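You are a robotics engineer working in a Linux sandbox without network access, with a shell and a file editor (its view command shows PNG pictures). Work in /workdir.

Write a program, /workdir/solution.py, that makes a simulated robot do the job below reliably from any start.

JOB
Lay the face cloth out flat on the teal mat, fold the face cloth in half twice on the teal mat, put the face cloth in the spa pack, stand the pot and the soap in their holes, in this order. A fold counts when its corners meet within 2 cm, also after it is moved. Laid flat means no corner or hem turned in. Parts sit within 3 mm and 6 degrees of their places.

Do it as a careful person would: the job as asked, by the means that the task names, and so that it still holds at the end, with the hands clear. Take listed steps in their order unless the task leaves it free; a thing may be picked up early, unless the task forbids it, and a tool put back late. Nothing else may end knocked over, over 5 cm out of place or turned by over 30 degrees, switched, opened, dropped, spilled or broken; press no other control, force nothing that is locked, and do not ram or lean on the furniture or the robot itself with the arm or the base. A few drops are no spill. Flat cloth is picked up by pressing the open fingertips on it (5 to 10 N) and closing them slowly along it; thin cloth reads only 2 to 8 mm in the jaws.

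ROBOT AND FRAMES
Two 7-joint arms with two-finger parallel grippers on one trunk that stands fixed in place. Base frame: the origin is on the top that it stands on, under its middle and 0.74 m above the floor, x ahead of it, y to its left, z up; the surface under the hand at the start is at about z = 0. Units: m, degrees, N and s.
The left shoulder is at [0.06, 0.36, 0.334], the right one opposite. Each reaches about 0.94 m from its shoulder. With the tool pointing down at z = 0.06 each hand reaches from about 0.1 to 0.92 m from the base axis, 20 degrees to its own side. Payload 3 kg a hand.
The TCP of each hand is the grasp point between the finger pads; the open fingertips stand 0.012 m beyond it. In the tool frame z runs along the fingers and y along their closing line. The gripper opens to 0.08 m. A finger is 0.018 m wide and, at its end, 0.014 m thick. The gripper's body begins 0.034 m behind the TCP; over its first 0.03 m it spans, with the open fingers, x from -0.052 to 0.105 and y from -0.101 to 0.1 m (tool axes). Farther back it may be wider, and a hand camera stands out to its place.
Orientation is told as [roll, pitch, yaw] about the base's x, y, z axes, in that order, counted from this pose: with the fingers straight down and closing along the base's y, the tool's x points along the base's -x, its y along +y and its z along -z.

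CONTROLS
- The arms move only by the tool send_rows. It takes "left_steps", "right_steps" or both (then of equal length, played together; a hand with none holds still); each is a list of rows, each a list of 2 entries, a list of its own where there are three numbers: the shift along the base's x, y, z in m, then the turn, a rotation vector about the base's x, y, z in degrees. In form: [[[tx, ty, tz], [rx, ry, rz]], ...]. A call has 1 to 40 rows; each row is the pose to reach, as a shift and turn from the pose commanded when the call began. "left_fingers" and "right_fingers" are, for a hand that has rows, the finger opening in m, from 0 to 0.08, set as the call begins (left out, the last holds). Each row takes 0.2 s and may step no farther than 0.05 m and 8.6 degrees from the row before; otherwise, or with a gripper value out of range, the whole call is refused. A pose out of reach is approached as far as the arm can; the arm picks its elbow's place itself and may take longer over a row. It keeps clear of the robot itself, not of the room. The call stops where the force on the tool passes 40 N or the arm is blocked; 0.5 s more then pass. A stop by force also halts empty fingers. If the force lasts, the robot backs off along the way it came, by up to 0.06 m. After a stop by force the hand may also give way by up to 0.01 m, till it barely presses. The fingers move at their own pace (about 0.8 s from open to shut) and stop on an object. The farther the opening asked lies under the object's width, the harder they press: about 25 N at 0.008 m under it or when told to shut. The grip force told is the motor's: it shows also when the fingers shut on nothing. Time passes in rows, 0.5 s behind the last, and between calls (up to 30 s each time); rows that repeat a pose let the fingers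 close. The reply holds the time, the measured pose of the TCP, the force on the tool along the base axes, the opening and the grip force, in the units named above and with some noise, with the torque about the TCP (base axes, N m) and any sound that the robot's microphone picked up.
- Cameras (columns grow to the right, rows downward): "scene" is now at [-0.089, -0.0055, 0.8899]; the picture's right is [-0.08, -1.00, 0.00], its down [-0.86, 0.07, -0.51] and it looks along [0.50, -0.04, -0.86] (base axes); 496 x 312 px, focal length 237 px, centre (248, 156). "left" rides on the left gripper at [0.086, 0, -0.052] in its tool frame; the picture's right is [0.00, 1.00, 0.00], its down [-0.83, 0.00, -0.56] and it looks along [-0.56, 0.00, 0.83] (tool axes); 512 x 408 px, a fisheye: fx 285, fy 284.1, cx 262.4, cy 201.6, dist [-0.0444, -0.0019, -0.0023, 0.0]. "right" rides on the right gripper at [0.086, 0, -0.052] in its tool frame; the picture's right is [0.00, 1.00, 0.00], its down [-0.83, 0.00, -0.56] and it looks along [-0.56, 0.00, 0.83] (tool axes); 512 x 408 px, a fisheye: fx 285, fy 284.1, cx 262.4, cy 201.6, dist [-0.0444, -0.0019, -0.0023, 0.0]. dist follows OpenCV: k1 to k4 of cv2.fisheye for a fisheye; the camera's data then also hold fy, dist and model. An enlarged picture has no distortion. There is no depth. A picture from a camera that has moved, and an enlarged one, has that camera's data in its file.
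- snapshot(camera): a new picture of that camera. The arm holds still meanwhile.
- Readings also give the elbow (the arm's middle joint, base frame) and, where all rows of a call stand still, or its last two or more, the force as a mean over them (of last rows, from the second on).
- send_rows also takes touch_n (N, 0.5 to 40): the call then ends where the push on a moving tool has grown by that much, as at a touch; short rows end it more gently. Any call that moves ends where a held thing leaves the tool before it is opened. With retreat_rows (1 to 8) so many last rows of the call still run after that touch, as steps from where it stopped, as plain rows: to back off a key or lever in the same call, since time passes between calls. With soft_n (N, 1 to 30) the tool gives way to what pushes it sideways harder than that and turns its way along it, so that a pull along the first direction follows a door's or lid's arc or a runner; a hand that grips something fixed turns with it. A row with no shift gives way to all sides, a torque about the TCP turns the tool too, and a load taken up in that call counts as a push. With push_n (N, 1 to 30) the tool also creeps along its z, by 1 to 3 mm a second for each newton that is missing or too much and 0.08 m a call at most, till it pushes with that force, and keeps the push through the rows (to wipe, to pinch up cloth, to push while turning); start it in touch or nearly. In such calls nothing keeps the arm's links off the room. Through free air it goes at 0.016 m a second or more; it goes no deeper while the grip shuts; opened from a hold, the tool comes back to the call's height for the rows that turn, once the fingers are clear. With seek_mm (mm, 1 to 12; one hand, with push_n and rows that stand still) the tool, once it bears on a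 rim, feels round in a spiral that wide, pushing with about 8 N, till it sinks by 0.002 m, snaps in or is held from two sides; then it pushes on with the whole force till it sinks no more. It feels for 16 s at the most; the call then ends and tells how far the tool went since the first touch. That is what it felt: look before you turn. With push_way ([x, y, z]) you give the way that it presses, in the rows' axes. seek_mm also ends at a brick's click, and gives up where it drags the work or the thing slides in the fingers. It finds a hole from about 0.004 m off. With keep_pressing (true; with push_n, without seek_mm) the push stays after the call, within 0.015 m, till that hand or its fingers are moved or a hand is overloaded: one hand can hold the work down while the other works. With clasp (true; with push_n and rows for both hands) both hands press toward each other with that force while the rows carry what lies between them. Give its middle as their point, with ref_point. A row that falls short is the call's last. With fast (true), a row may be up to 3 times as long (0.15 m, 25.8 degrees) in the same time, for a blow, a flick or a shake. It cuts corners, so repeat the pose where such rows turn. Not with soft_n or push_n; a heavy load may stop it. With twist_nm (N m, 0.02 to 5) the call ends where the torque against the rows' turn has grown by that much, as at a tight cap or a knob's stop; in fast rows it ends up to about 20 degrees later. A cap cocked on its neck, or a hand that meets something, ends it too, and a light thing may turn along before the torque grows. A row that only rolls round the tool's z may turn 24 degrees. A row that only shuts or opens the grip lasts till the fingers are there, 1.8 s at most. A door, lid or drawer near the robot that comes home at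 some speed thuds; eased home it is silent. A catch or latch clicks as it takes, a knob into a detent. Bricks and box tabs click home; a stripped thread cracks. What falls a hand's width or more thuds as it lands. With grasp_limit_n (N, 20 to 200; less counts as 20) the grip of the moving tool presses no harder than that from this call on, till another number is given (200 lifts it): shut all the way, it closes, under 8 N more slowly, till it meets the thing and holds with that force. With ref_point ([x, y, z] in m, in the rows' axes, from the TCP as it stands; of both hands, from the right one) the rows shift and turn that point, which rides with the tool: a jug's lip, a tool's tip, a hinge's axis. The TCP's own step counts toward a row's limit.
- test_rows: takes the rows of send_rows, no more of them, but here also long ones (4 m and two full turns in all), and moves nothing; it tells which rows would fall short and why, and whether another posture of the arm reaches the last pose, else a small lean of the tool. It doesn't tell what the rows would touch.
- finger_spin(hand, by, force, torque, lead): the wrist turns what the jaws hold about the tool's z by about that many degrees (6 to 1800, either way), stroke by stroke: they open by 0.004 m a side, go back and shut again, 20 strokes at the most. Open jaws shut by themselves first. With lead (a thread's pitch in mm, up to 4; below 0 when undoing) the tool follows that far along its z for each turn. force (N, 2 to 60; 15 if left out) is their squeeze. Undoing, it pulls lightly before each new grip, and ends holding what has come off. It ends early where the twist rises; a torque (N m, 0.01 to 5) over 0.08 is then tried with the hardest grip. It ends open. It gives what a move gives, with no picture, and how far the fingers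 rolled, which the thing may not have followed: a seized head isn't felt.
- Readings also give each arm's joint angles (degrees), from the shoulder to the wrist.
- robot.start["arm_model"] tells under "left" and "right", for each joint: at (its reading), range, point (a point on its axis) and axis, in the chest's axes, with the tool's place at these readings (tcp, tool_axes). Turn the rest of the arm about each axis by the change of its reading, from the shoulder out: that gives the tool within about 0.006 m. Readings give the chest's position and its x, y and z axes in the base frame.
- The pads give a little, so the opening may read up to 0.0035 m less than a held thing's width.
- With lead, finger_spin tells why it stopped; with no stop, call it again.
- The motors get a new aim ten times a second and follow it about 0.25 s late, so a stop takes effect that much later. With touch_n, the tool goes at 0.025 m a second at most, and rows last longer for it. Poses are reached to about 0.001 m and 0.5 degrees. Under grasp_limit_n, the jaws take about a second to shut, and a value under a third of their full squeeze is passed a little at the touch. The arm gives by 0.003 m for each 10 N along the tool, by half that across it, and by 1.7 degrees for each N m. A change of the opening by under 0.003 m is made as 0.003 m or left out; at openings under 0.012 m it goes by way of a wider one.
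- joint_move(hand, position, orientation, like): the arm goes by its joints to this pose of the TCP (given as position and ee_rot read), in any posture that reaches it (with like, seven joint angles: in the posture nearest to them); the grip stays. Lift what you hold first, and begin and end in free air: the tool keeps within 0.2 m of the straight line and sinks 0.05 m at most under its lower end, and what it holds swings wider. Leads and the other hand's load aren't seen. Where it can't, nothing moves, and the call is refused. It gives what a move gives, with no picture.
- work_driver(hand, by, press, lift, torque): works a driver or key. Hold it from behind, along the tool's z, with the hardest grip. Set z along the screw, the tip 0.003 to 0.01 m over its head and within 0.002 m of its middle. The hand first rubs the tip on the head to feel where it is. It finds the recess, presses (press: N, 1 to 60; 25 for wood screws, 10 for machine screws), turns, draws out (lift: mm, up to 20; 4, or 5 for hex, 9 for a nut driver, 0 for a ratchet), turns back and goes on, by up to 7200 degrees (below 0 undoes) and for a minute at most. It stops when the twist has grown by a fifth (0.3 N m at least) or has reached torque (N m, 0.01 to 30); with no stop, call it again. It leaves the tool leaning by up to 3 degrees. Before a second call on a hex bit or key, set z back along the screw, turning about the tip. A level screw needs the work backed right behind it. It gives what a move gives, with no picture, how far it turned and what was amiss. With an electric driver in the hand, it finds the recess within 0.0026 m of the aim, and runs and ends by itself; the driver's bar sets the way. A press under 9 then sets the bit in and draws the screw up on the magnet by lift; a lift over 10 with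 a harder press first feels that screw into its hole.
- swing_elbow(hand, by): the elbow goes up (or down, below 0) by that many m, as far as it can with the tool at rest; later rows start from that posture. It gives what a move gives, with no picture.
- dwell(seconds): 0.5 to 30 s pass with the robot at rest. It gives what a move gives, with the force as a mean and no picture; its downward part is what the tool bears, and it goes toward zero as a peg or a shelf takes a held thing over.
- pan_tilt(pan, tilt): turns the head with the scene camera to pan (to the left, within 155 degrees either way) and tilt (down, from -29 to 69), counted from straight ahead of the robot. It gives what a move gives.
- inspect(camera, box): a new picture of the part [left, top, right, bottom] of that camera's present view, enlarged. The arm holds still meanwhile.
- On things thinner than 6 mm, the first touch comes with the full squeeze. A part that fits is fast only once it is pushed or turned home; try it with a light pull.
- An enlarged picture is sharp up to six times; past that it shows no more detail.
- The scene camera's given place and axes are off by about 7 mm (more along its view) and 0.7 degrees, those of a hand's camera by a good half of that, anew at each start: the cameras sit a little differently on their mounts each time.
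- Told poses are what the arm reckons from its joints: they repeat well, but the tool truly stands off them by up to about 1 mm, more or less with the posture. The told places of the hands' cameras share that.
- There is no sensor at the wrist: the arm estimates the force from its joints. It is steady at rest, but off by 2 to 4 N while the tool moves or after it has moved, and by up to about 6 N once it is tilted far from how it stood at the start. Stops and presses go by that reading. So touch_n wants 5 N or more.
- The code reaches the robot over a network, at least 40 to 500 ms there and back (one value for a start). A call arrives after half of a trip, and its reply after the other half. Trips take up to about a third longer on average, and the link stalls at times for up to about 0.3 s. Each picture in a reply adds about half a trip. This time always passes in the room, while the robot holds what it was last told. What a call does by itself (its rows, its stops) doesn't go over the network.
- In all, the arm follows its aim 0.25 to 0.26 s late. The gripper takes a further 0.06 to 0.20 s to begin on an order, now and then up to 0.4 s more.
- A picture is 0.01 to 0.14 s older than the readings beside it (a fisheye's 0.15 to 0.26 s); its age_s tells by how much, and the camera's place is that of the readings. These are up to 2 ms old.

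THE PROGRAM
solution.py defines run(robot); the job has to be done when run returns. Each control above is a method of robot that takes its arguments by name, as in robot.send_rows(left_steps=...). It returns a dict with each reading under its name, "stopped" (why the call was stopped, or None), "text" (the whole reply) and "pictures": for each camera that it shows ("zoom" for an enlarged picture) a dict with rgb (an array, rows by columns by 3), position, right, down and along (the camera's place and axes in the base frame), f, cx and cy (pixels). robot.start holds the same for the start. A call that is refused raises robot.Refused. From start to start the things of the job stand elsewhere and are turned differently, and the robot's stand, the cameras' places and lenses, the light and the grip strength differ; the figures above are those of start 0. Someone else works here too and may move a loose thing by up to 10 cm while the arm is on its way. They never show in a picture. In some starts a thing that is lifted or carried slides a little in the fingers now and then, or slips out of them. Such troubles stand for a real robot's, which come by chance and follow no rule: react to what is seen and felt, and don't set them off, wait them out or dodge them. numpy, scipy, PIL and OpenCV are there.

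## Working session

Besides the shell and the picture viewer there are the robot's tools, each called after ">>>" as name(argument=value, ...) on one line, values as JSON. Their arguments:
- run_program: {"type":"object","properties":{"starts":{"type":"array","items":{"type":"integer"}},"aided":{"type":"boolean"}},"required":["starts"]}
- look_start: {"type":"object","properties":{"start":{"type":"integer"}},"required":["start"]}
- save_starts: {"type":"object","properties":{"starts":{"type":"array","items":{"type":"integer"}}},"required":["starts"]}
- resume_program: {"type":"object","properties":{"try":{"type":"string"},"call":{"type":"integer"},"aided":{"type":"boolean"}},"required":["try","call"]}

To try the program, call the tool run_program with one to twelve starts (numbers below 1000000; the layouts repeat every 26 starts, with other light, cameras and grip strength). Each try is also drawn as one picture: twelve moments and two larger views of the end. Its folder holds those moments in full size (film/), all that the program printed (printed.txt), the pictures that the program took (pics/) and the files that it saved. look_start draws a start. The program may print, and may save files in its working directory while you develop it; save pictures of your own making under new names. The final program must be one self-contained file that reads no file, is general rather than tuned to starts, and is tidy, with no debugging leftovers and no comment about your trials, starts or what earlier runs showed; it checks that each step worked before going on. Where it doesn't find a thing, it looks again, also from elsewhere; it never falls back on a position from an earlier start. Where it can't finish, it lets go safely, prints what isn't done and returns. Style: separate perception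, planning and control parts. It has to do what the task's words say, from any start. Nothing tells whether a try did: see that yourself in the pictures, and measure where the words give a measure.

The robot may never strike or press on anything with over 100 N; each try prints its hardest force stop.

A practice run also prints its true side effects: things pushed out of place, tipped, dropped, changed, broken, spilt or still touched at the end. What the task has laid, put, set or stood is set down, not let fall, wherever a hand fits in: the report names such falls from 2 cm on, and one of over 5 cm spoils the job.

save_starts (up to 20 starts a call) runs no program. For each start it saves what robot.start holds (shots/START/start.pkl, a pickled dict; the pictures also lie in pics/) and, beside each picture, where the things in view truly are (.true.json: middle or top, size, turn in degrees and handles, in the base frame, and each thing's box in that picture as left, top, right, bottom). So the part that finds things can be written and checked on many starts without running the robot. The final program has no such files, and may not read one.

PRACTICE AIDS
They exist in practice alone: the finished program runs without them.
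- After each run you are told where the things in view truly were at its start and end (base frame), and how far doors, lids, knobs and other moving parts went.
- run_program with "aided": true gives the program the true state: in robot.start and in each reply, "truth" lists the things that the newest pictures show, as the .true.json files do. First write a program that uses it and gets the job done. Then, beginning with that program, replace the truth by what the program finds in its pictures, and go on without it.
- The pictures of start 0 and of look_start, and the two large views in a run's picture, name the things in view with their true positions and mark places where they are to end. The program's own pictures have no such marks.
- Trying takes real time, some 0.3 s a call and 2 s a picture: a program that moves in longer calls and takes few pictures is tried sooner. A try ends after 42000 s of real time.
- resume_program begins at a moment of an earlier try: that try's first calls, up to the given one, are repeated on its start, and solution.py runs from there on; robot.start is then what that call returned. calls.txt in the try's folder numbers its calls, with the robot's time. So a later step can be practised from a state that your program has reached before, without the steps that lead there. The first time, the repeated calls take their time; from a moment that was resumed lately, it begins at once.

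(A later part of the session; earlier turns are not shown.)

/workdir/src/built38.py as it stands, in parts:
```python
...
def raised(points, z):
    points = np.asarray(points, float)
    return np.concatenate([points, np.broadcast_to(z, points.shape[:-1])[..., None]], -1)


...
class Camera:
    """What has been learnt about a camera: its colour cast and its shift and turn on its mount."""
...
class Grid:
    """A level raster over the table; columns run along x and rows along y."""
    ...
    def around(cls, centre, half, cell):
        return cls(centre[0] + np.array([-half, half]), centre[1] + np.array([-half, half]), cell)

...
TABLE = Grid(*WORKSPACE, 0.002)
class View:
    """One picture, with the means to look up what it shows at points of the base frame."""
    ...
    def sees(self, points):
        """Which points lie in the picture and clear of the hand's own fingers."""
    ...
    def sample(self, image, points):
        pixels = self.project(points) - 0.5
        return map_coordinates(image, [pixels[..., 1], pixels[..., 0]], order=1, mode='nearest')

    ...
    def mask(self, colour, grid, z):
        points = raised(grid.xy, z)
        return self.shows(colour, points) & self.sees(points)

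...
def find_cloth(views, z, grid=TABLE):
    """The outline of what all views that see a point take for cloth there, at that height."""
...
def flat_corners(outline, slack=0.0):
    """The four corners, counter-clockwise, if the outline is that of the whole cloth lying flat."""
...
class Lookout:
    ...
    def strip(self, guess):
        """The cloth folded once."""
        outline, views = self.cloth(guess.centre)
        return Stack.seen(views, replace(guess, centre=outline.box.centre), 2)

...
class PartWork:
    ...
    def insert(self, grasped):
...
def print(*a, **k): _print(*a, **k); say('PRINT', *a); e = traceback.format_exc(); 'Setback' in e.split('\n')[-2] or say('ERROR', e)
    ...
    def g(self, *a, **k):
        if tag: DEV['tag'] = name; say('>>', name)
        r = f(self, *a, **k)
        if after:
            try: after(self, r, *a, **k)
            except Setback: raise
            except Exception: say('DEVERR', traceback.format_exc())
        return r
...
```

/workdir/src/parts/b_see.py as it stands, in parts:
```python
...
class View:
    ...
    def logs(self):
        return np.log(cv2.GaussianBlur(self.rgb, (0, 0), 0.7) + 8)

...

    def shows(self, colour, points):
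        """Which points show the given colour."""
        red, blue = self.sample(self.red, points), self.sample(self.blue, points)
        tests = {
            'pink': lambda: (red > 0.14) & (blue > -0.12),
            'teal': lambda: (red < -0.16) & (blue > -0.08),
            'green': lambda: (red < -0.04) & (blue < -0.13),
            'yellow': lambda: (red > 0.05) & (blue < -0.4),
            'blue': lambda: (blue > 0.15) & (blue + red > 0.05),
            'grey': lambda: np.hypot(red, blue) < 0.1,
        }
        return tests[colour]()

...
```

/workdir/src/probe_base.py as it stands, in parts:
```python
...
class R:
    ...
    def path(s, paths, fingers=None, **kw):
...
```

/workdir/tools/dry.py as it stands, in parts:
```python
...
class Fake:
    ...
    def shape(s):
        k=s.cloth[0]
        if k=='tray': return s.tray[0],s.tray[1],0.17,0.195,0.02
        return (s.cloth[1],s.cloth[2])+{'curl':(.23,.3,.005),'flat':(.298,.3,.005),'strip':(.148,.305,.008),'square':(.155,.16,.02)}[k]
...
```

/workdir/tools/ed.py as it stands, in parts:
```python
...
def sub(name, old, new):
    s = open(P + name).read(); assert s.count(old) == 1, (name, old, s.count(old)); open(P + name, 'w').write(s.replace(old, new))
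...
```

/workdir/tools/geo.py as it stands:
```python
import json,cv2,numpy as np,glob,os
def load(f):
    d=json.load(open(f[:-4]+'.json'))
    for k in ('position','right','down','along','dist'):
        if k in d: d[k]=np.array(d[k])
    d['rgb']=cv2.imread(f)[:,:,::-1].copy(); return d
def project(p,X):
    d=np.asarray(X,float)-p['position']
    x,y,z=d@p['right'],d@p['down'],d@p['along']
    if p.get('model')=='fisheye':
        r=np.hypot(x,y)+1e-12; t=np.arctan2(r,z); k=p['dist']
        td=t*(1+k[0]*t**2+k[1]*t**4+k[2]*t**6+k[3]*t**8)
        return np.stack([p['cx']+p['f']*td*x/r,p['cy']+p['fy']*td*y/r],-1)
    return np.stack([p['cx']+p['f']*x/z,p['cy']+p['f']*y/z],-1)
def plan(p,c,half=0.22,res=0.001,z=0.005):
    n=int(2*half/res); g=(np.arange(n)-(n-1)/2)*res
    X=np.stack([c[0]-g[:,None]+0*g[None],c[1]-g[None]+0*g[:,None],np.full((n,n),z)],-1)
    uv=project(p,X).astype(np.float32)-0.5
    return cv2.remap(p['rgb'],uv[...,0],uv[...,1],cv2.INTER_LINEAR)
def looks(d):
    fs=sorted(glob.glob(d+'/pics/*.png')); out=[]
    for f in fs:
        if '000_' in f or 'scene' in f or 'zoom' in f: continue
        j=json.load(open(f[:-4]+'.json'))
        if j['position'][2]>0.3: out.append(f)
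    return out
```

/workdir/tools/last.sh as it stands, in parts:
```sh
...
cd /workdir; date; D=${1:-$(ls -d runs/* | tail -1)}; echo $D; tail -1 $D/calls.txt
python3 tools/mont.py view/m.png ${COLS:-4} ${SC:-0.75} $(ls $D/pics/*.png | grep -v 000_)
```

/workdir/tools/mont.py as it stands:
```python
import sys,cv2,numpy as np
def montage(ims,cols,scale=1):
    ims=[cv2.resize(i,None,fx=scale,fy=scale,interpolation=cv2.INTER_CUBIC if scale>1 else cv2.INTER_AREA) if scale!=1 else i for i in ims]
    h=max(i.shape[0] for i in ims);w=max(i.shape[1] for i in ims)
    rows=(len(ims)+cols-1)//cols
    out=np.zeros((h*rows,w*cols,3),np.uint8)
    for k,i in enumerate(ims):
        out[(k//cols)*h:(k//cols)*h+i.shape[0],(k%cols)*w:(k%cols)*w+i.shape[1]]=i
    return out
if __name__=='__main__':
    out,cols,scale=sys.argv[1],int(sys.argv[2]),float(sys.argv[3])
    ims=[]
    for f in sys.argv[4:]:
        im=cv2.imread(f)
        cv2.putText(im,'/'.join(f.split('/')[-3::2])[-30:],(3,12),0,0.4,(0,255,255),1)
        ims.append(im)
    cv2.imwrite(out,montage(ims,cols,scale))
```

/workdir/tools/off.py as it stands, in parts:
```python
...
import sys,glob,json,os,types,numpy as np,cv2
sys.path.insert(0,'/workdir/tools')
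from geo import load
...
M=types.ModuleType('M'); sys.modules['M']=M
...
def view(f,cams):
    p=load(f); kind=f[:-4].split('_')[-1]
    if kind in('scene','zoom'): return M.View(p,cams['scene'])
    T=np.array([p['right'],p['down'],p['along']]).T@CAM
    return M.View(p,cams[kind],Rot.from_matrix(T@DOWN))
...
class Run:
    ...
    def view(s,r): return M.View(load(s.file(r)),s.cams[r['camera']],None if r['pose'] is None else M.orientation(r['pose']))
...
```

```bash
cd /workdir; ls runs/044_start218/pics | grep png; python3 - <<'EOF'
import sys,glob,cv2; sys.path.insert(0,'tools')
from mont import montage
fs=sorted(glob.glob('runs/044_start218/pics/*.png')); fs=[f for f in fs if int(f.split('/')[-1][:3])>=88 or len(fs)<16][-10:]
print(fs)
ims=[]
for f in fs:
    im=cv2.imread(f); s=400/im.shape[1]; im=cv2.resize(im,None,fx=s,fy=s,interpolation=cv2.INTER_AREA); cv2.putText(im,f.split('/')[-1],(3,20),0,0.6,(0,0,255),2); ims.append(im)
cv2.imwrite('view/m.png',montage(ims,4))
EOF
```

```text
114_left.png
115_right.png
116_scene.png
120_right.png
121_zoom.png
126_left.png
127_zoom.png
132_right.png
136_right.png
140_left.png
['runs/044_start218/pics/114_left.png', 'runs/044_start218/pics/115_right.png', 'runs/044_start218/pics/116_scene.png', 'runs/044_start218/pics/120_right.png', 'runs/044_start218/pics/121_zoom.png', 'runs/044_start218/pics/126_left.png', 'runs/044_start218/pics/127_zoom.png', 'runs/044_start218/pics/132_right.png', 'runs/044_start218/pics/136_right.png', 'runs/044_start218/pics/140_left.png']
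```

View /workdir/view/m.png

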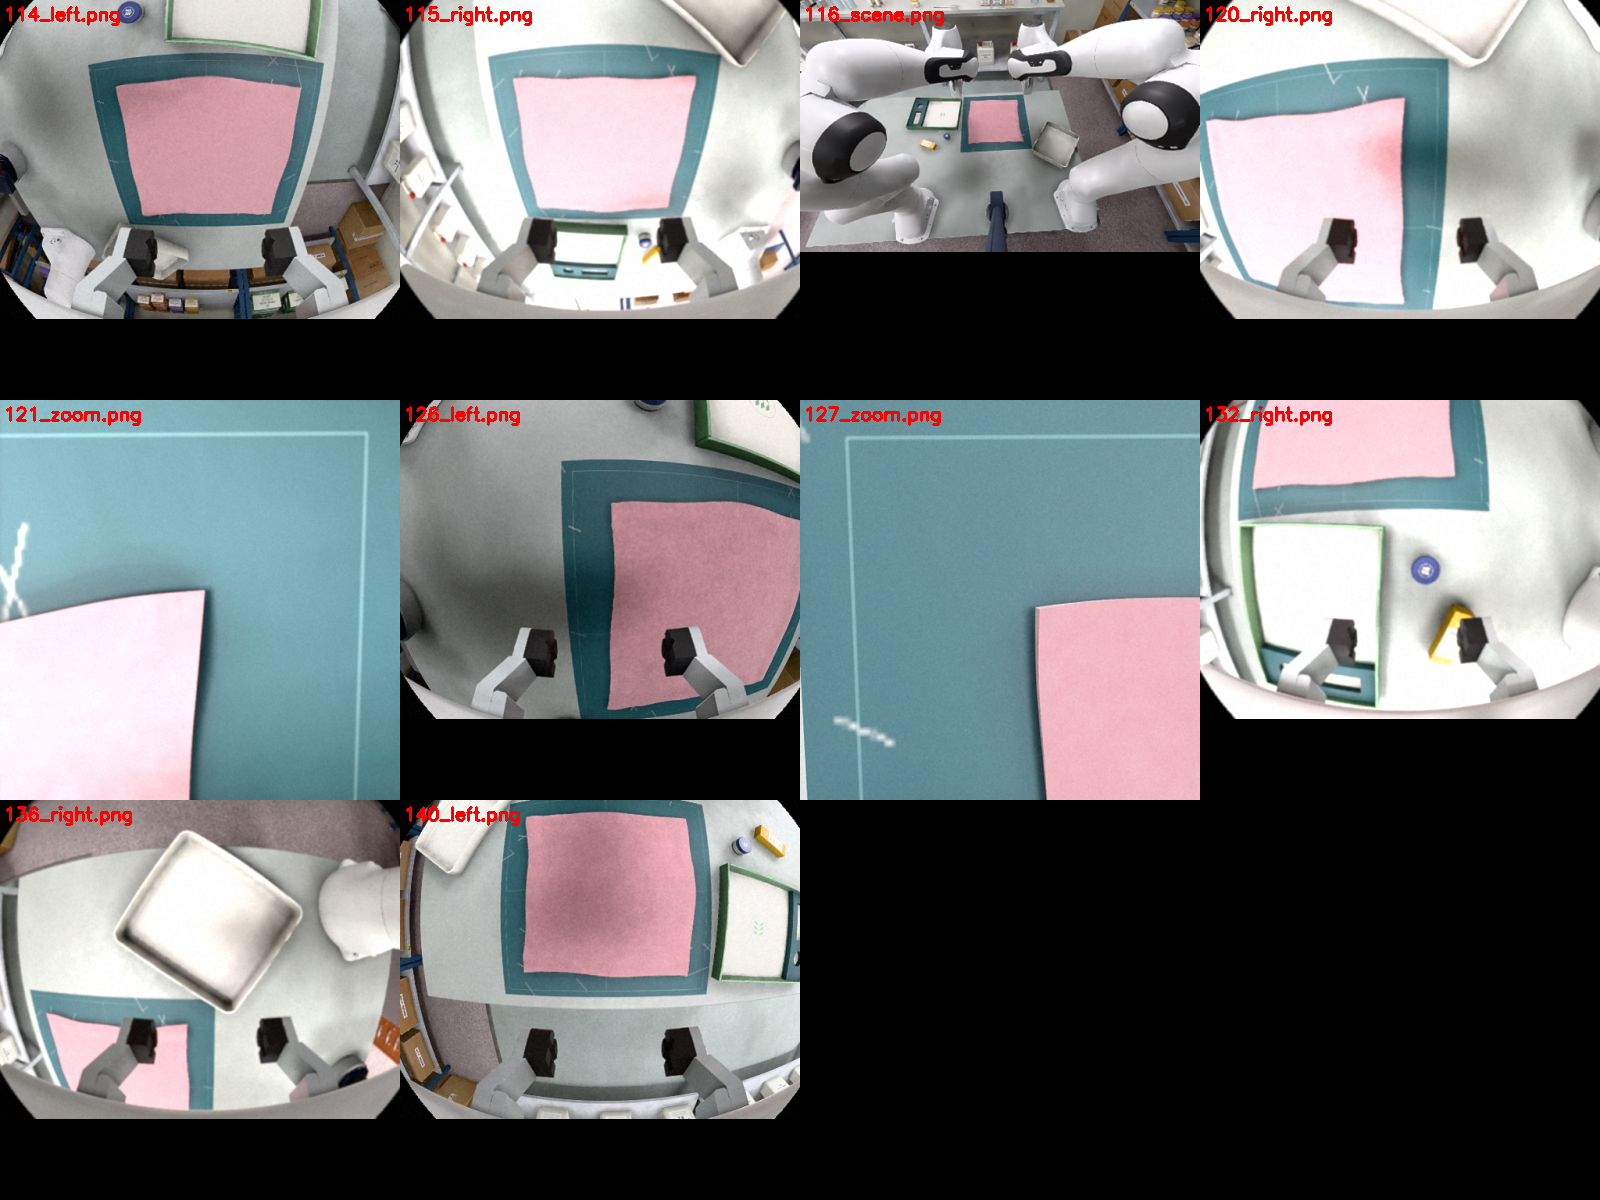

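```bash
cd /workdir; mkdir -p keep; cp -r runs/044_start218/pics keep/over218; cat > tools/over.py <<'EOF'
import sys; sys.path.insert(0,'/workdir/tools')
from off import *
np.set_printoptions(precision=3,suppress=True,linewidth=200)
R=pickle.load(open('/workdir/runs/038_start218/rec.pkl','rb')); C={k:M.Camera(c,m) for k,(c,m) in R['cams'].items()}; D='/workdir/keep/over218/'
vs={}
for f in('114_left','115_right','120_right','126_left','132_right','136_right','140_left'): vs[f]=view(D+f+'.png',C)
vs['121_zoom']=M.View(load(D+'121_zoom.png'),C['right'],vs['120_right'].wrist); vs['127_zoom']=M.View(load(D+'127_zoom.png'),C['left'],vs['126_left'].wrist)
if __name__=='__main__':
    P=M.raised(M.TABLE.xy.reshape(-1,2),0.004); d=np.abs(P[:,:2]-(0.503,-0.01)).max(1); ims=[]
    for f,v in vs.items():
        S=v.sees(P); g=lambda im,m:np.percentile(v.sample(im,P[m&S]),[0.5,5,50,95,99.5]) if (m&S).sum()>20 else None
        clip=v.sample(v.rgb[...,0],P)>245
        print(f,'cloth G',g(v.rgb[...,1],d<.135),'R',g(v.rgb[...,0],d<.135),'red',g(v.red,d<.135),'blue',g(v.blue,d<.135))
        print('     clipped else red',g(v.red,(d>.22)&clip),'blue',g(v.blue,(d>.22)&clip))
        o=M.find_cloth([v],0.005,M.Grid.around(np.array([.5,-.01]),0.26,0.001)); print('     ',o and (round(o.area/.09,3),M.flat_corners(o)))
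        ims.append(cv2.resize(v.mask('pink',M.TABLE,0.004).astype(np.uint8)*255,None,fx=.7,fy=.7)[...,None].repeat(3,2))
    o=M.find_cloth([vs['114_left'],vs['115_right']],0.005,M.Grid.around(np.array([.5,-.01]),0.26,0.001)); print(o and (o.area/.09,M.flat_corners(o)))
    cv2.imwrite('/workdir/view/m.png',np.hstack(ims))
EOF
python3 tools/over.py
```

```text
114_left cloth G [126.594 143.226 156.902 162.807 165.692] R [176.688 197.526 210.928 217.036 220.229] red [0.277 0.284 0.299 0.325 0.337] blue [0.059 0.064 0.075 0.085 0.091]
     clipped else red None blue None
      (0.972, array([[ 0.648, -0.155],
       [ 0.654,  0.137],
       [ 0.353,  0.141],
       [ 0.35 , -0.154]]))
115_right cloth G [205.651 219.035 229.652 238.978 242.375] R [250.275 251.969 254.493 255.    255.   ] red [0.053 0.064 0.101 0.145 0.206] blue [0.058 0.062 0.068 0.076 0.08 ]
     clipped else red [-0.013 -0.006  0.002  0.006  0.029] blue [-0.015 -0.005  0.019  0.029  0.032]
      (0.051, None)
120_right cloth G [182.542 215.037 235.89  243.424 246.388] R [249.982 251.872 254.472 255.    255.   ] red [0.037 0.047 0.075 0.165 0.32 ] blue [0.058 0.062 0.07  0.079 0.083]
     clipped else red [-0.011 -0.006  0.003  0.015  0.036] blue [-0.013 -0.007  0.021  0.029  0.032]
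      None
126_left cloth G [ 98.258 115.494 138.016 148.936 153.017] R [143.691 164.361 190.317 200.085 204.554] red [0.285 0.294 0.322 0.351 0.371] blue [0.064 0.07  0.082 0.095 0.102]
     clipped else red [0.028 0.032 0.039 0.045 0.048] blue [-0.017 -0.013 -0.005  0.004  0.008]
      (0.38, None)
132_right cloth G [204.561 207.261 212.393 217.541 220.075] R [250.208 251.98  254.448 255.    255.   ] red [0.148 0.157 0.176 0.196 0.204] blue [0.062 0.065 0.072 0.078 0.082]
     clipped else red [-0.014 -0.007  0.002  0.006  0.01 ] blue [-0.012 -0.     0.026  0.029  0.032]
      (0.43, None)
136_right cloth G None R None red None blue None
     clipped else red [-0.005 -0.001  0.004  0.034  0.042] blue [-0.021 -0.013  0.016  0.029  0.031]
      None
140_left cloth G [108.072 113.763 139.038 172.108 177.401] R [156.246 163.232 194.132 234.782 240.769] red [0.302 0.312 0.334 0.359 0.37 ] blue [0.056 0.064 0.076 0.087 0.093]
     clipped else red [0.015 0.023 0.031 0.042 0.196] blue [-0.468 -0.033 -0.003  0.005  0.008]
      (0.975, array([[ 0.649, -0.157],
       [ 0.653,  0.139],
       [ 0.353,  0.14 ],
       [ 0.349, -0.163]]))
121_zoom cloth G [220.28  227.399 245.156 251.085 252.826] R [251.228 252.127 254.527 255.    255.   ] red [0.012 0.017 0.037 0.11  0.141] blue [0.036 0.042 0.061 0.079 0.085]
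     clipped else red None blue None
      None
127_zoom cloth G [178.029 180.124 184.392 189.249 193.607] R [236.414 238.104 241.972 245.56  247.882] red [0.254 0.261 0.276 0.289 0.294] blue [0.051 0.059 0.068 0.077 0.082]
     clipped else red None blue None
      None
None
```

```bash
cd /workdir; PYTHONPATH=tools python3 - <<'EOF'
from ed import *
sub('b_see.py', """            'pink': lambda: (red > 0.14) & (blue > -0.12),
""", """            'pink': lambda: (red > 0.14) & (blue > -0.12) | (red > 0) & (blue > 0.04) & self.red_is_clipped(points),
""")
sub('b_see.py', """    def shows(self, colour, points):
""", """    def red_is_clipped(self, points):
        \"\"\"Where too much light has cut off the red alone, which makes reddish things look pale.\"\"\"
        return (self.sample(self.logs[..., 0], points) > np.log(254)) & (self.sample(self.logs[..., 1], points) < np.log(259))

    def shows(self, colour, points):
""")
EOF
python3 tools/over.py | grep -v "cloth G\|clipped"; grep -h "cloth area" runs/03[578]_*/log.txt | grep "open 1.00\|open 0.9[89]" | python3 -c "
import sys,re
for l in sys.stdin:
    a=float(re.search(r'area (\S+)',l).group(1)); 
    if a>0.93: print(a,'flat' if ' flat ' in l else 'REJ ',l[l.index('TRUE'):].strip(), '' if ' flat ' in l else l[l.index('corners'):l.index('TRUE')])
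" | sort | awk '{print}' | cut -c1-200 | awk 'NR<=14 || /REJ/'
```

```text
      (0.972, array([[ 0.648, -0.155],
       [ 0.654,  0.137],
       [ 0.353,  0.141],
       [ 0.35 , -0.154]]))
      (0.976, array([[ 0.648, -0.158],
       [ 0.655,  0.141],
       [ 0.352,  0.143],
       [ 0.347, -0.164]]))
      (0.385, None)
      (0.38, None)
      (0.433, None)
      None
      (0.975, array([[ 0.649, -0.157],
       [ 0.653,  0.139],
       [ 0.353,  0.14 ],
       [ 0.349, -0.163]]))
      None
      None
(0.9713333333333334, array([[ 0.648, -0.158],
       [ 0.654,  0.137],
       [ 0.353,  0.141],
       [ 0.349, -0.163]]))
0.939 REJ  TRUE open 1.00 top 13 sides [298, 281, 300, 302] mid [526, -4] corners [([665, -145], 85), ([679, 102], 68), ([683, 128], 46), ([390, 151], 85), ([362, -150], 88)]  
0.945 REJ  TRUE open 0.99 top 13 sides [289, 289, 302, 300] mid [516, 1] corners [([667, -138], 89), ([661, 148], 79), ([373, 148], 87), ([366, -157], 88)]  
0.95 REJ  TRUE open 0.99 top 21 sides [237, 299, 298, 286] mid [483, -7] corners [([649, -152], 92), ([614, 134], 103), ([350, 147], 87), ([349, -149], 87)]  
0.95 REJ  TRUE open 0.99 top 9 sides [302, 292, 294, 295] mid [479, -16] corners [([614, -176], 79), ([635, 127], 85), ([340, 140], 84), ([320, -155], 78)]  
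0.951 REJ  TRUE open 1.00 top 10 sides [302, 295, 292, 297] mid [483, 1] corners [([631, -149], 89), ([633, 154], 77), ([336, 146], 77), ([334, -150], 86)]  
0.952 REJ  TRUE open 1.00 top 28 sides [302, 268, 296, 298] mid [498, -36] corners [([650, -173], 86), ([631, 130], 73), ([365, 94], 110), ([352, -196], 94)]  
0.957 REJ  TRUE open 1.00 top 9 sides [303, 299, 293, 295] mid [498, -2] corners [([639, -149], 87), ([654, 148], 74), ([351, 144], 85), ([344, -152], 83)]  
0.958 REJ  TRUE open 1.00 top 8 sides [302, 301, 296, 291] mid [491, 8] corners [([640, -134], 88), ([640, 167], 74), ([338, 146], 85), ([343, -145], 82)]  
0.961 flat TRUE open 0.99 top 8 sides [298, 289, 295, 299] mid [455, -45] 
0.963 REJ  TRUE open 1.00 top 8 sides [294, 297, 301, 302] mid [509, -8] corners [([665, -143], 86), ([647, 149], 55), ([356, 132], 86), ([364, -170], 88)]  
0.964 REJ  TRUE open 0.99 top 9 sides [290, 292, 302, 301] mid [488, 9] corners [([644, -145], 85), ([631, 158], 87), ([341, 156], 83), ([342, -133], 88)]  
0.964 REJ  TRUE open 1.00 top 9 sides [300, 300, 294, 294] mid [502, 3] corners [([644, -154], 96), ([658, 134], 96), ([361, 165], 80), ([351, -134], 88)]  
0.964 flat TRUE open 1.00 top 8 sides [295, 292, 301, 301] mid [512, -2] 
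0.964 flat TRUE open 1.00 top 8 sides [295, 302, 300, 291] mid [506, -10] 
0.966 REJ  TRUE open 1.00 top 8 sides [302, 291, 296, 299] mid [485, -2] corners [([637, -151], 87), ([635, 151], 88), ([331, 140], 76), ([339, -154], 74)]  
0.967 REJ  TRUE open 1.00 top 7 sides [298, 290, 296, 299] mid [482, -5] corners [([630, -156], 93), ([633, 142], 89), ([332, 140], 79), ([332, -148], 81)]  
0.967 REJ  TRUE open 1.00 top 9 sides [293, 294, 302, 300] mid [498, -118] corners [([629, -280], 89), ([665, 20], 90), ([366, 41], 85), ([338, -245], 90)]  
0.968 REJ  TRUE open 1.00 top 8 sides [293, 295, 301, 300] mid [509, -4] corners [([663, -141], 86), ([654, 154], 65), ([358, 136], 90), ([362, -163], 91)]  
0.977 REJ  TRUE open 1.00 top 8 sides [295, 291, 301, 301] mid [489, -2] corners [([634, -163], 92), ([644, 139], 86), ([348, 152], 84), ([333, -137], 86)]  
```

View /workdir/view/m.png

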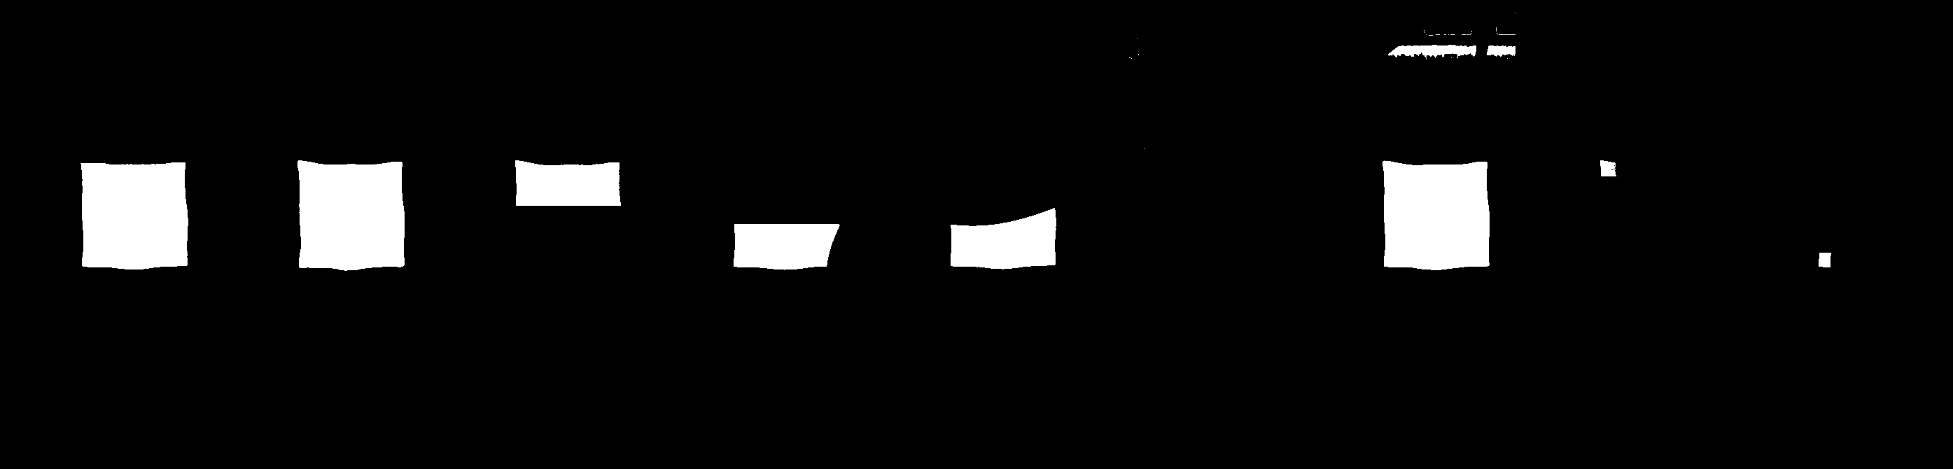

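```bash
cd /workdir && ls && ls src src/parts tools && wc -l src/parts/* && cat tools/build.sh
```

```text
__pycache__
keep
lab
pics
queue.txt
runs
shots
solution.py
src
start0
tools
view
src:
built38.py
common.py
first.py
lab.py
p1.py
p10.py
p11.py
p2.py
p3.py
p4.py
p5.py
p6.py
p7.py
p8.py
p9.py
parts
parts21
parts26
parts27
parts31
parts32
parts35
parts37
parts38
probe_base.py
t.py
x21.py
x22.py
x26.py
x27.py
x31.py
x32.py
x33.py
x35.py
x36.py
x38.py
xcommon.py
xp.py
xprobe.py
xr.py
xt.py

src/parts:
a_head.py
b_see.py
c_cloth.py
d_plan.py
e_arms.py
f_job.py
z_dev.py

tools:
build.sh
corners.py
dry.py
ed.py
expo.py
film.py
flats.py
folds.py
gaps.py
geo.py
lab.sh
last.sh
lay.sh
looks.py
mont.py
off.py
oldset.py
over.py
plans.py
res.sh
sil.py
stacks.py
stows.py
strips.py
trans.py
tri.py
zooms.py
  150 src/parts/a_head.py
  324 src/parts/b_see.py
  223 src/parts/c_cloth.py
  312 src/parts/d_plan.py
  338 src/parts/e_arms.py
  455 src/parts/f_job.py
  133 src/parts/z_dev.py
 1935 total
#!/bin/bash
# build.sh [extra files]: solution.py = parts a..y + extras
cd /workdir; cat src/parts/[a-y]_*.py "$@" > solution.py; python3 -m py_compile solution.py && wc -l solution.py
```

```bash
cd /workdir && cat src/parts/a_head.py src/parts/b_see.py
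```

```text
"""Lay the face cloth flat, fold it twice, put it in the spa pack, then stand the pot and the soap in it."""
import itertools
from contextlib import suppress
from dataclasses import dataclass, field, replace
from functools import cached_property

import cv2
import numpy as np
from scipy.ndimage import gaussian_filter1d, gaussian_gradient_magnitude, map_coordinates, maximum_filter1d
from scipy.optimize import least_squares
from scipy.spatial.transform import Rotation

# Sizes of the things, in metres. The first of two lengths runs along the thing's heading.
MAT = 0.39
CLOTH = 0.30
LAYER = 0.006
TRAY, TRAY_RIM = (0.19, 0.21), 0.04
PACK, PACK_RIM = (0.286, 0.212), 0.035
BAY, BAY_FLOOR = (-0.038, 0.0), 0.004
INSERT_TOP, HOLE_FLOOR = 0.022, 0.008
LID = 0.009
FOLD_TOLERANCE = 0.02

HANDS = ('left', 'right')
SHOULDER = {'left': np.array([0.06, 0.36]), 'right': np.array([0.06, -0.36])}
WORKSPACE = ((0.12, 0.74), (-0.62, 0.72))


class Setback(Exception):
    """A step did not come off."""


# ======================================================================================
# Plane geometry
# ======================================================================================

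def unit(degrees):
    return np.array([np.cos(np.radians(degrees)), np.sin(np.radians(degrees))])


def heading(vector):
    return float(np.degrees(np.arctan2(vector[1], vector[0])))


def length(vector):
    return float(np.linalg.norm(vector))


def direction(vector):
    return np.asarray(vector, float) / max(length(vector), 1e-9)


def left_of(vector):
    return np.array([-vector[1], vector[0]])


def nearest_turn(angle, target, period=360):
    """The angle, changed by whole periods to lie nearest to the target."""
    return target + (angle - target + period / 2) % period - period / 2


def raised(points, z):
    points = np.asarray(points, float)
    return np.concatenate([points, np.broadcast_to(z, points.shape[:-1])[..., None]], -1)


@dataclass(frozen=True)
class Frame:
    """Where a thing stands, how it is turned, and the height of its foot."""
    centre: np.ndarray
    yaw: float = 0.0
    z: float = 0.0

    @property
    def axes(self):
        return np.array([unit(self.yaw), unit(self.yaw + 90)])

    def world(self, local):
        return self.centre + np.asarray(local, float) @ self.axes

    def local(self, world):
        return (np.asarray(world, float) - self.centre) @ self.axes.T

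    def covers(self, point, size):
        return bool((np.abs(self.local(point)) < np.asarray(size) / 2).all())


def outermost(points, degrees):
    return points[np.argmax(points @ unit(degrees))]


def clearance(point, obstacles):
    return float(np.linalg.norm(obstacles - point, axis=1).min())


def box_corners(size):
    return np.array([(1, 1), (-1, 1), (-1, -1), (1, -1)]) * np.asarray(size) / 2


def box_outline(size, at=(0, 0), margin=0.003, step=0.003):
    """Points along the sides of a rectangle, and their outward normals."""
    points, normals = [], []
    corners = box_corners(size) + at
    for a, b in zip(corners, np.roll(corners, -1, 0)):
        along = np.arange(margin, length(b - a) - margin + 1e-9, step)
        points += [a + direction(b - a) * s for s in along]
        normals += [-left_of(direction(b - a))] * len(along)
    return np.array(points), np.array(normals)


def round_outline(diameter, at=(0, 0)):
    normals = np.array([unit(angle) for angle in range(0, 360, 6)])
    return normals * diameter / 2 + at, normals


def enclosing_box(points):
    """The smallest rectangle round the points, as a frame along its longer side, and its size."""
    centre, size, angle = cv2.minAreaRect(np.asarray(points, np.float32) * 1000)
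    if size[0] < size[1]:
        size, angle = size[::-1], angle + 90
    return Frame(np.array(centre) / 1000, angle), np.array(size) / 1000


@dataclass(frozen=True)
class Part:
    """A thing that is to stand in a hole of the pack. The jaw line, from the pack's heading, has room there."""
    name: str
    colour: str
    size: tuple
    height: float
    hole: tuple
    hole_size: tuple
    jaw_line: float

    @property
    def is_round(self):
        return self.size[0] == self.size[1]

    def outline(self):
        return round_outline(self.size[0]) if self.is_round else box_outline(self.size, step=0.002)

    def hole_outline(self):
        if self.is_round:
            return round_outline(self.hole_size[0], self.hole)
        return box_outline(self.hole_size, self.hole, step=0.002)


POT = Part('pot', 'blue', (0.035, 0.035), 0.032, (0.1033, -0.0516), (0.039, 0.039), 90)
SOAP = Part('soap', 'yellow', (0.033, 0.085), 0.027, (0.1033, 0.036), (0.037, 0.089), 0)


# ======================================================================================
# Perception
# ======================================================================================

@dataclass
class Camera:
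    """What has been learnt about a camera: its colour cast and its shift and turn on its mount."""
    cast: np.ndarray = None
    mount: np.ndarray = field(default_factory=lambda: np.zeros(6))


class Grid:
    """A level raster over the table; columns run along x and rows along y."""

    def __init__(self, xs, ys, cell):
        self.cell = cell
        self.xy = np.stack(np.meshgrid(np.arange(*xs, cell), np.arange(*ys, cell)), -1)

    @classmethod
    def around(cls, centre, half, cell):
        return cls(centre[0] + np.array([-half, half]), centre[1] + np.array([-half, half]), cell)

    def world(self, pixels):
        return self.xy[0, 0] + np.asarray(pixels, float) * self.cell

    def blobs(self, mask, least_area):
        """The outlines (counter-clockwise) and areas of the mask's patches, the largest first."""
        contours = cv2.findContours(mask.astype(np.uint8), cv2.RETR_EXTERNAL, cv2.CHAIN_APPROX_NONE)[0]
        found = [(self.world(c[::-1, 0]), cv2.contourArea(c) * self.cell ** 2) for c in contours]
        return sorted((blob for blob in found if blob[1] >= least_area), key=lambda blob: -blob[1])


TABLE = Grid(*WORKSPACE, 0.002)


class View:
    """One picture, with the means to look up what it shows at points of the base frame."""

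    def __init__(self, picture, camera, wrist=None):
        self.picture, self.camera, self.wrist = picture, camera, wrist
        self.rgb = np.asarray(picture['rgb'], np.float32)
        if camera.cast is None:
            camera.cast = self.colour_cast()

    def pose(self, mount=None):
        """The camera's place and its axes (as rows), put right for how it sits on its mount."""
        mount = self.camera.mount if mount is None else mount
        place = np.array(self.picture['position'], float)
        axes = np.array([self.picture[name] for name in ('right', 'down', 'along')], float)
        if self.wrist is None:
            return place, axes
        return place + self.wrist.apply(mount[:3]), Rotation.from_rotvec(self.wrist.apply(mount[3:])).apply(axes)

    @property
    def place(self):
        return self.pose()[0]

    def project(self, points):
        place, axes = self.pose()
        x, y, z = np.moveaxis((points - place) @ axes.T, -1, 0)
        lens = self.picture
        if lens.get('model') == 'fisheye':
            radius = np.hypot(x, y) + 1e-12
            angle = np.arctan2(radius, z)
            scale = angle * (1 + sum(k * angle ** (2 * i + 2) for i, k in enumerate(lens['dist']))) / radius
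        else:
            scale = 1 / np.maximum(z, 1e-6)
        return np.stack([lens['cx'] + lens['f'] * x * scale, lens['cy'] + lens.get('fy', lens['f']) * y * scale], -1)

    def sees(self, points):
        """Which points lie in the picture and clear of the hand's own fingers."""
        pixels = self.project(points)
        seen = ((pixels > 2) & (pixels < np.array(self.rgb.shape[1::-1]) - 2)).all(-1)
        if self.wrist is not None:
            rays = (points - self.place) @ self.wrist.as_matrix()
            seen &= rays[..., 0] < -1.15 * rays[..., 2]
            if self.picture.get('model') == 'fisheye':
                seen &= np.linalg.norm(pixels - (self.picture['cx'], self.picture['cy']), axis=-1) < 270
        return seen

    def sample(self, image, points):
        pixels = self.project(points) - 0.5
        return map_coordinates(image, [pixels[..., 1], pixels[..., 0]], order=1, mode='nearest')

    @cached_property
    def logs(self):
        return np.log(cv2.GaussianBlur(self.rgb, (0, 0), 0.7) + 8)

    def colour_cast(self):
        """The tint of the grey table top."""
        points = raised(TABLE.xy[::4, ::4].reshape(-1, 2), 0)
        points = points[self.sees(points)]
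        logs = np.stack([self.sample(self.logs[..., i], points) for i in range(3)], -1)
        tints = (logs[:, [0, 2]] - logs[:, [1]])[(logs[:, 1] > np.log(70)) & (logs.max(1) < np.log(255))]
        cast = np.zeros(2)
        for radius in (0.2, 0.12, 0.06):
            near = tints[np.linalg.norm(tints - cast, axis=1) < radius]
            cast = np.median(near, 0) if len(near) else cast
        return cast

    @cached_property
    def light(self):
        return self.logs.mean(-1)

    @cached_property
    def red(self):
        return self.logs[..., 0] - self.logs[..., 1] - self.camera.cast[0]

    @cached_property
    def blue(self):
        return self.logs[..., 2] - self.logs[..., 1] - self.camera.cast[1]

    def red_is_clipped(self, points):
        """Where too much light has cut off the red alone, which makes reddish things look pale."""
        return (self.sample(self.logs[..., 0], points) > np.log(254)) & (self.sample(self.logs[..., 1], points) < np.log(259))

    def shows(self, colour, points):
        """Which points show the given colour."""
        red, blue = self.sample(self.red, points), self.sample(self.blue, points)
        tests = {
            'pink': lambda: (red > 0.14) & (blue > -0.12) | (red > 0) & (blue > 0.04) & self.red_is_clipped(points),
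            'teal': lambda: (red < -0.16) & (blue > -0.08),
            'green': lambda: (red < -0.04) & (blue < -0.13),
            'yellow': lambda: (red > 0.05) & (blue < -0.4),
            'blue': lambda: (blue > 0.15) & (blue + red > 0.05),
            'grey': lambda: np.hypot(red, blue) < 0.1,
        }
        return tests[colour]()

    def mask(self, colour, grid, z):
        points = raised(grid.xy, z)
        return self.shows(colour, points) & self.sees(points)

    def edges(self, raster, blur):
        """How steeply the brightness changes over a raster of points."""
        return gaussian_gradient_magnitude(self.sample(self.logs[..., 1], raster), blur) * self.sees(raster)

    def steps(self, image, points, normals, reach):
        """How far along each level normal the image falls off most steeply, and by how much."""
        offsets = np.linspace(-reach, reach, 41)
        profiles = self.sample(image, points[:, None] + offsets[None, :, None] * raised(normals, 0)[:, None])
        pixel = np.median(np.linalg.norm(points - self.place, axis=1)) / self.picture['f']
        spread = max(0.8 * pixel / (offsets[1] - offsets[0]), 1.0)
        fall = -gaussian_filter1d(profiles, spread, axis=1, order=1, mode='nearest')
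        rows, best = np.arange(len(points)), fall[:, 1:-1].argmax(1) + 1
        before, peak, after = fall[rows, best - 1], fall[rows, best], fall[rows, best + 1]
        fraction = np.clip(0.5 * (before - after) / np.minimum(before - 2 * peak + after, -1e-9), -1, 1)
        strength = np.where((peak >= before) & (peak >= after), peak * spread * 2.5, 0)
        return offsets[best] + fraction * (offsets[1] - offsets[0]), strength


def tidy(mask, opening=3, closing=3):
    mask = cv2.morphologyEx(mask.astype(np.uint8), cv2.MORPH_OPEN, np.ones((opening, opening), np.uint8))
    return cv2.morphologyEx(mask, cv2.MORPH_CLOSE, np.ones((closing, closing), np.uint8))


# ---- the mat, and the hand cameras by it ----

def find_mat(view):
    for outline, area in TABLE.blobs(tidy(view.mask('teal', TABLE, 0), 5), 0.5 * MAT ** 2):
        frame, size = enclosing_box(outline)
        if np.abs(size - MAT).max() < 0.04:
            return Frame(frame.centre, nearest_turn(frame.yaw, 0, 90))
    return None


def mat_edge_rays(view, mat, reach):
    """Rays to the mat's edge in the camera's axes, and the edge's normals in the mat's axes."""
    local, normals = box_outline((MAT, MAT), margin=0.012, step=0.006)
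    points, outward = raised(mat.world(local), 0), normals @ mat.axes
    offsets, strength = view.steps(-view.logs[..., 0], points, outward, reach)
    points = points + raised(outward * offsets[:, None], 0)
    aside = raised(outward * 0.005, 0)
    good = (strength > 0.15) & view.sees(points + aside) & view.shows('teal', points - aside)
    good &= view.shows('grey', points + aside)
    place, axes = view.pose()
    return (points[good] - place) @ axes.T, normals[good]


def calibrate(views, mat):
    """Fit the mat's place and the cameras' seats to the mat's edges; the cameras are updated."""
    cameras = list({id(view.camera): view.camera for view in views}.values())
    slots = [3 + 6 * [id(camera) for camera in cameras].index(id(view.camera)) for view in views]
    doubt = np.tile([0.004] * 3 + [0.007] * 3, len(cameras))
    state = np.concatenate([mat.centre, [np.radians(mat.yaw)], *[camera.mount for camera in cameras]])
    for reach in (0.02, 0.006, 0.003):
        edges = [mat_edge_rays(view, mat, reach) for view in views]

        def misfit(state):
            frame, misses = Frame(state[:2], np.degrees(state[2])), []
            for view, slot, (rays, normals) in zip(views, slots, edges):
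                place, axes = view.pose(state[slot:slot + 6])
                rays = rays @ axes
                hits = place[:2] - rays[:, :2] * place[2] / rays[:, 2:]
                misses.append(((frame.local(hits) * normals).sum(1) - MAT / 2) / 0.0006)
            return np.concatenate(misses + [state[3:] / doubt])

        state = least_squares(misfit, state, loss='soft_l1' if reach > 0.01 else 'cauchy', x_scale=0.005).x
        mat = Frame(state[:2], np.degrees(state[2]))
        for view, slot in zip(views, slots):
            view.camera.mount = state[slot:slot + 6]
    misses = misfit(state)[:-len(doubt)]
    return mat if np.sum(np.abs(misses) < 2) > 40 * len(views) else None


# ---- rigid things ----

@dataclass
class Edge:
    """The outline of a block or a hole between two heights; its image is high inside and low outside."""
    outline: tuple
    low: float
    high: float
    image: callable
    hollow: bool = False

    def trace(self, view, frame, reach):
        """The outline's points that the view shows: where they belong, their normals, and the rays' ends."""
        local, normals = self.outline
        points, outward = frame.world(local), normals @ frame.axes
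        wall_shows = (((view.place[:2] - points) * outward).sum(1) > 0) != self.hollow
        points = raised(points, frame.z + np.where(wall_shows, self.low, self.high))
        offsets, strength = view.steps(self.image(view), points, outward, reach)
        found = strength > max(0.08, 0.3 * np.percentile(strength, 75))
        ends = points[found] + raised(outward * offsets[:, None], 0)[found]
        towards = view.place - ends
        return local[found], normals[found], ends[:, :2], towards[:, :2] / towards[:, 2:]


def fit_frame(views, frame, edge, reaches, turn=True, lift=False):
    """Move the frame till the edge matches the pictures; gives it and the share of the edge that fits."""
    for reach in reaches:
        local, normals, ends, slopes = map(np.concatenate, zip(*[edge.trace(view, frame, reach) for view in views]))
        if len(local) < 12:
            return frame, 0.0

        def moved(change):
            return Frame(frame.centre + change[:2], frame.yaw + turn * change[2] * 1000, frame.z + lift * change[3])

        def misfit(change):
            seen = moved(change).local(ends + slopes * lift * change[3])
            return np.append(((seen - local) * normals).sum(1) - change[4], change[2:] * (0.01, 0.05, 1 + 3 * lift))

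        fit = least_squares(misfit, np.zeros(5), loss='cauchy', f_scale=reach / 5, x_scale=0.001)
        frame = moved(fit.x)
    return frame, float(np.sum(np.abs(fit.fun[:-3]) < 0.0012) / (len(views) * len(edge.outline[0])))


def match_rim(grid, image, size, yaws):
    """The frame in which a rectangle's outline covers the highest mean of the image, and that mean."""
    half = int(length(size) / 2 / grid.cell) + 2
    image = np.pad(image.astype(np.float32), half)
    outline = box_outline(size, margin=0.012, step=grid.cell)[0]
    best = (None, -np.inf)
    for yaw in yaws:
        stencil = np.zeros((2 * half + 1,) * 2, np.float32)
        columns, rows = np.rint(Frame(np.zeros(2), yaw).world(outline) / grid.cell + half).astype(int).T
        stencil[rows, columns] = 1
        _, score, _, spot = cv2.minMaxLoc(cv2.matchTemplate(image, stencil / stencil.sum(), cv2.TM_CCORR))
        if score > best[1]:
            best = (Frame(grid.world(spot), float(yaw)), score)
    return best


def find_tray(view, near):
    """The tray by its bright rim, headed to the left."""
    grid = Grid.around(near, 0.24, 0.002)
    points = raised(grid.xy, TRAY_RIM - 0.001)
    light = cv2.GaussianBlur(view.sample(view.light, points), (0, 0), 0.8)
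    ridge = np.minimum(cv2.morphologyEx(light, cv2.MORPH_TOPHAT, np.ones((7, 7), np.uint8)), 0.2) * view.sees(points)
    frame, score = match_rim(grid, ridge, np.array(TRAY) - 0.004, np.arange(0, 180, 1.5))
    return frame if score > 0.07 else None


def find_pack(view):
    """The pack by its green walls, headed towards its end with the holes."""
    green = view.mask('green', TABLE, PACK_RIM - 0.004).astype(np.float32)
    frame, score = match_rim(TABLE, cv2.GaussianBlur(green, (0, 0), 1.5), np.array(PACK) - 0.005, range(0, 180, 3))
    if score < 0.3:
        return None
    end = np.array([(x, y) for x in (0.075, 0.128) for y in np.linspace(-0.08, 0.08, 17)])
    teal = [view.shows('teal', raised(frame.world(end * sign), INSERT_TOP)).mean() for sign in (1, -1)]
    return Frame(frame.centre, frame.yaw + 180 * (teal[1] > teal[0])) if max(teal) > 0.25 else None


def hole_edge(part):
    return Edge(part.hole_outline(), HOLE_FLOOR, INSERT_TOP, lambda view: view.light, hollow=True)


def fit_pack(view, pack):
    """The pack's frame from a picture taken above it."""
    rim = Edge(box_outline(PACK, margin=0.01), 0, PACK_RIM, lambda view: -view.blue)
    fitted, share = fit_frame([view], pack, rim, (0.012, 0.005, 0.003))
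    return fitted if share > 0.2 else pack


def fit_hole(view, pack, part):
    """The pack's frame, put right so that the part's hole lies where a close picture shows it."""
    pack, share = fit_frame([view], pack, hole_edge(part), (0.007, 0.003, 0.002), turn=not part.is_round)
    return pack if share > 0.6 else None


def spot_part(view, part, z):
    """The part's rough frame, from the patches of its colour taken to lie at that height."""
    mask = view.mask(part.colour, TABLE, z)
    spread = cv2.dilate(mask.astype(np.uint8), np.ones((int(0.7 * max(part.size) / TABLE.cell),) * 2, np.uint8))
    count, labels = cv2.connectedComponents(spread)
    patches = sorted((TABLE.xy[mask & (labels == label)] for label in range(1, count)), key=len, reverse=True)
    for patch in patches:
        frame, size = enclosing_box(patch)
        if len(patch) * TABLE.cell ** 2 > 0.15 * np.prod(part.size) and size[0] < max(part.size) + 0.05:
            return Frame(frame.centre, frame.yaw - 90, z - part.height)
    return None


def fit_part(views, part, frame, lift=False):
    """The frame of the upright part, and the share of its outline that fits."""
    if part.is_round:
        edge = Edge(part.outline(), part.height - LID, part.height, lambda view: view.blue - 0.5 * view.light)
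    else:
        edge = Edge(part.outline(), 0, part.height, lambda view: -view.blue)
    return fit_frame(views, frame, edge, (0.009, 0.005, 0.003, 0.002), not part.is_round, lift)
```

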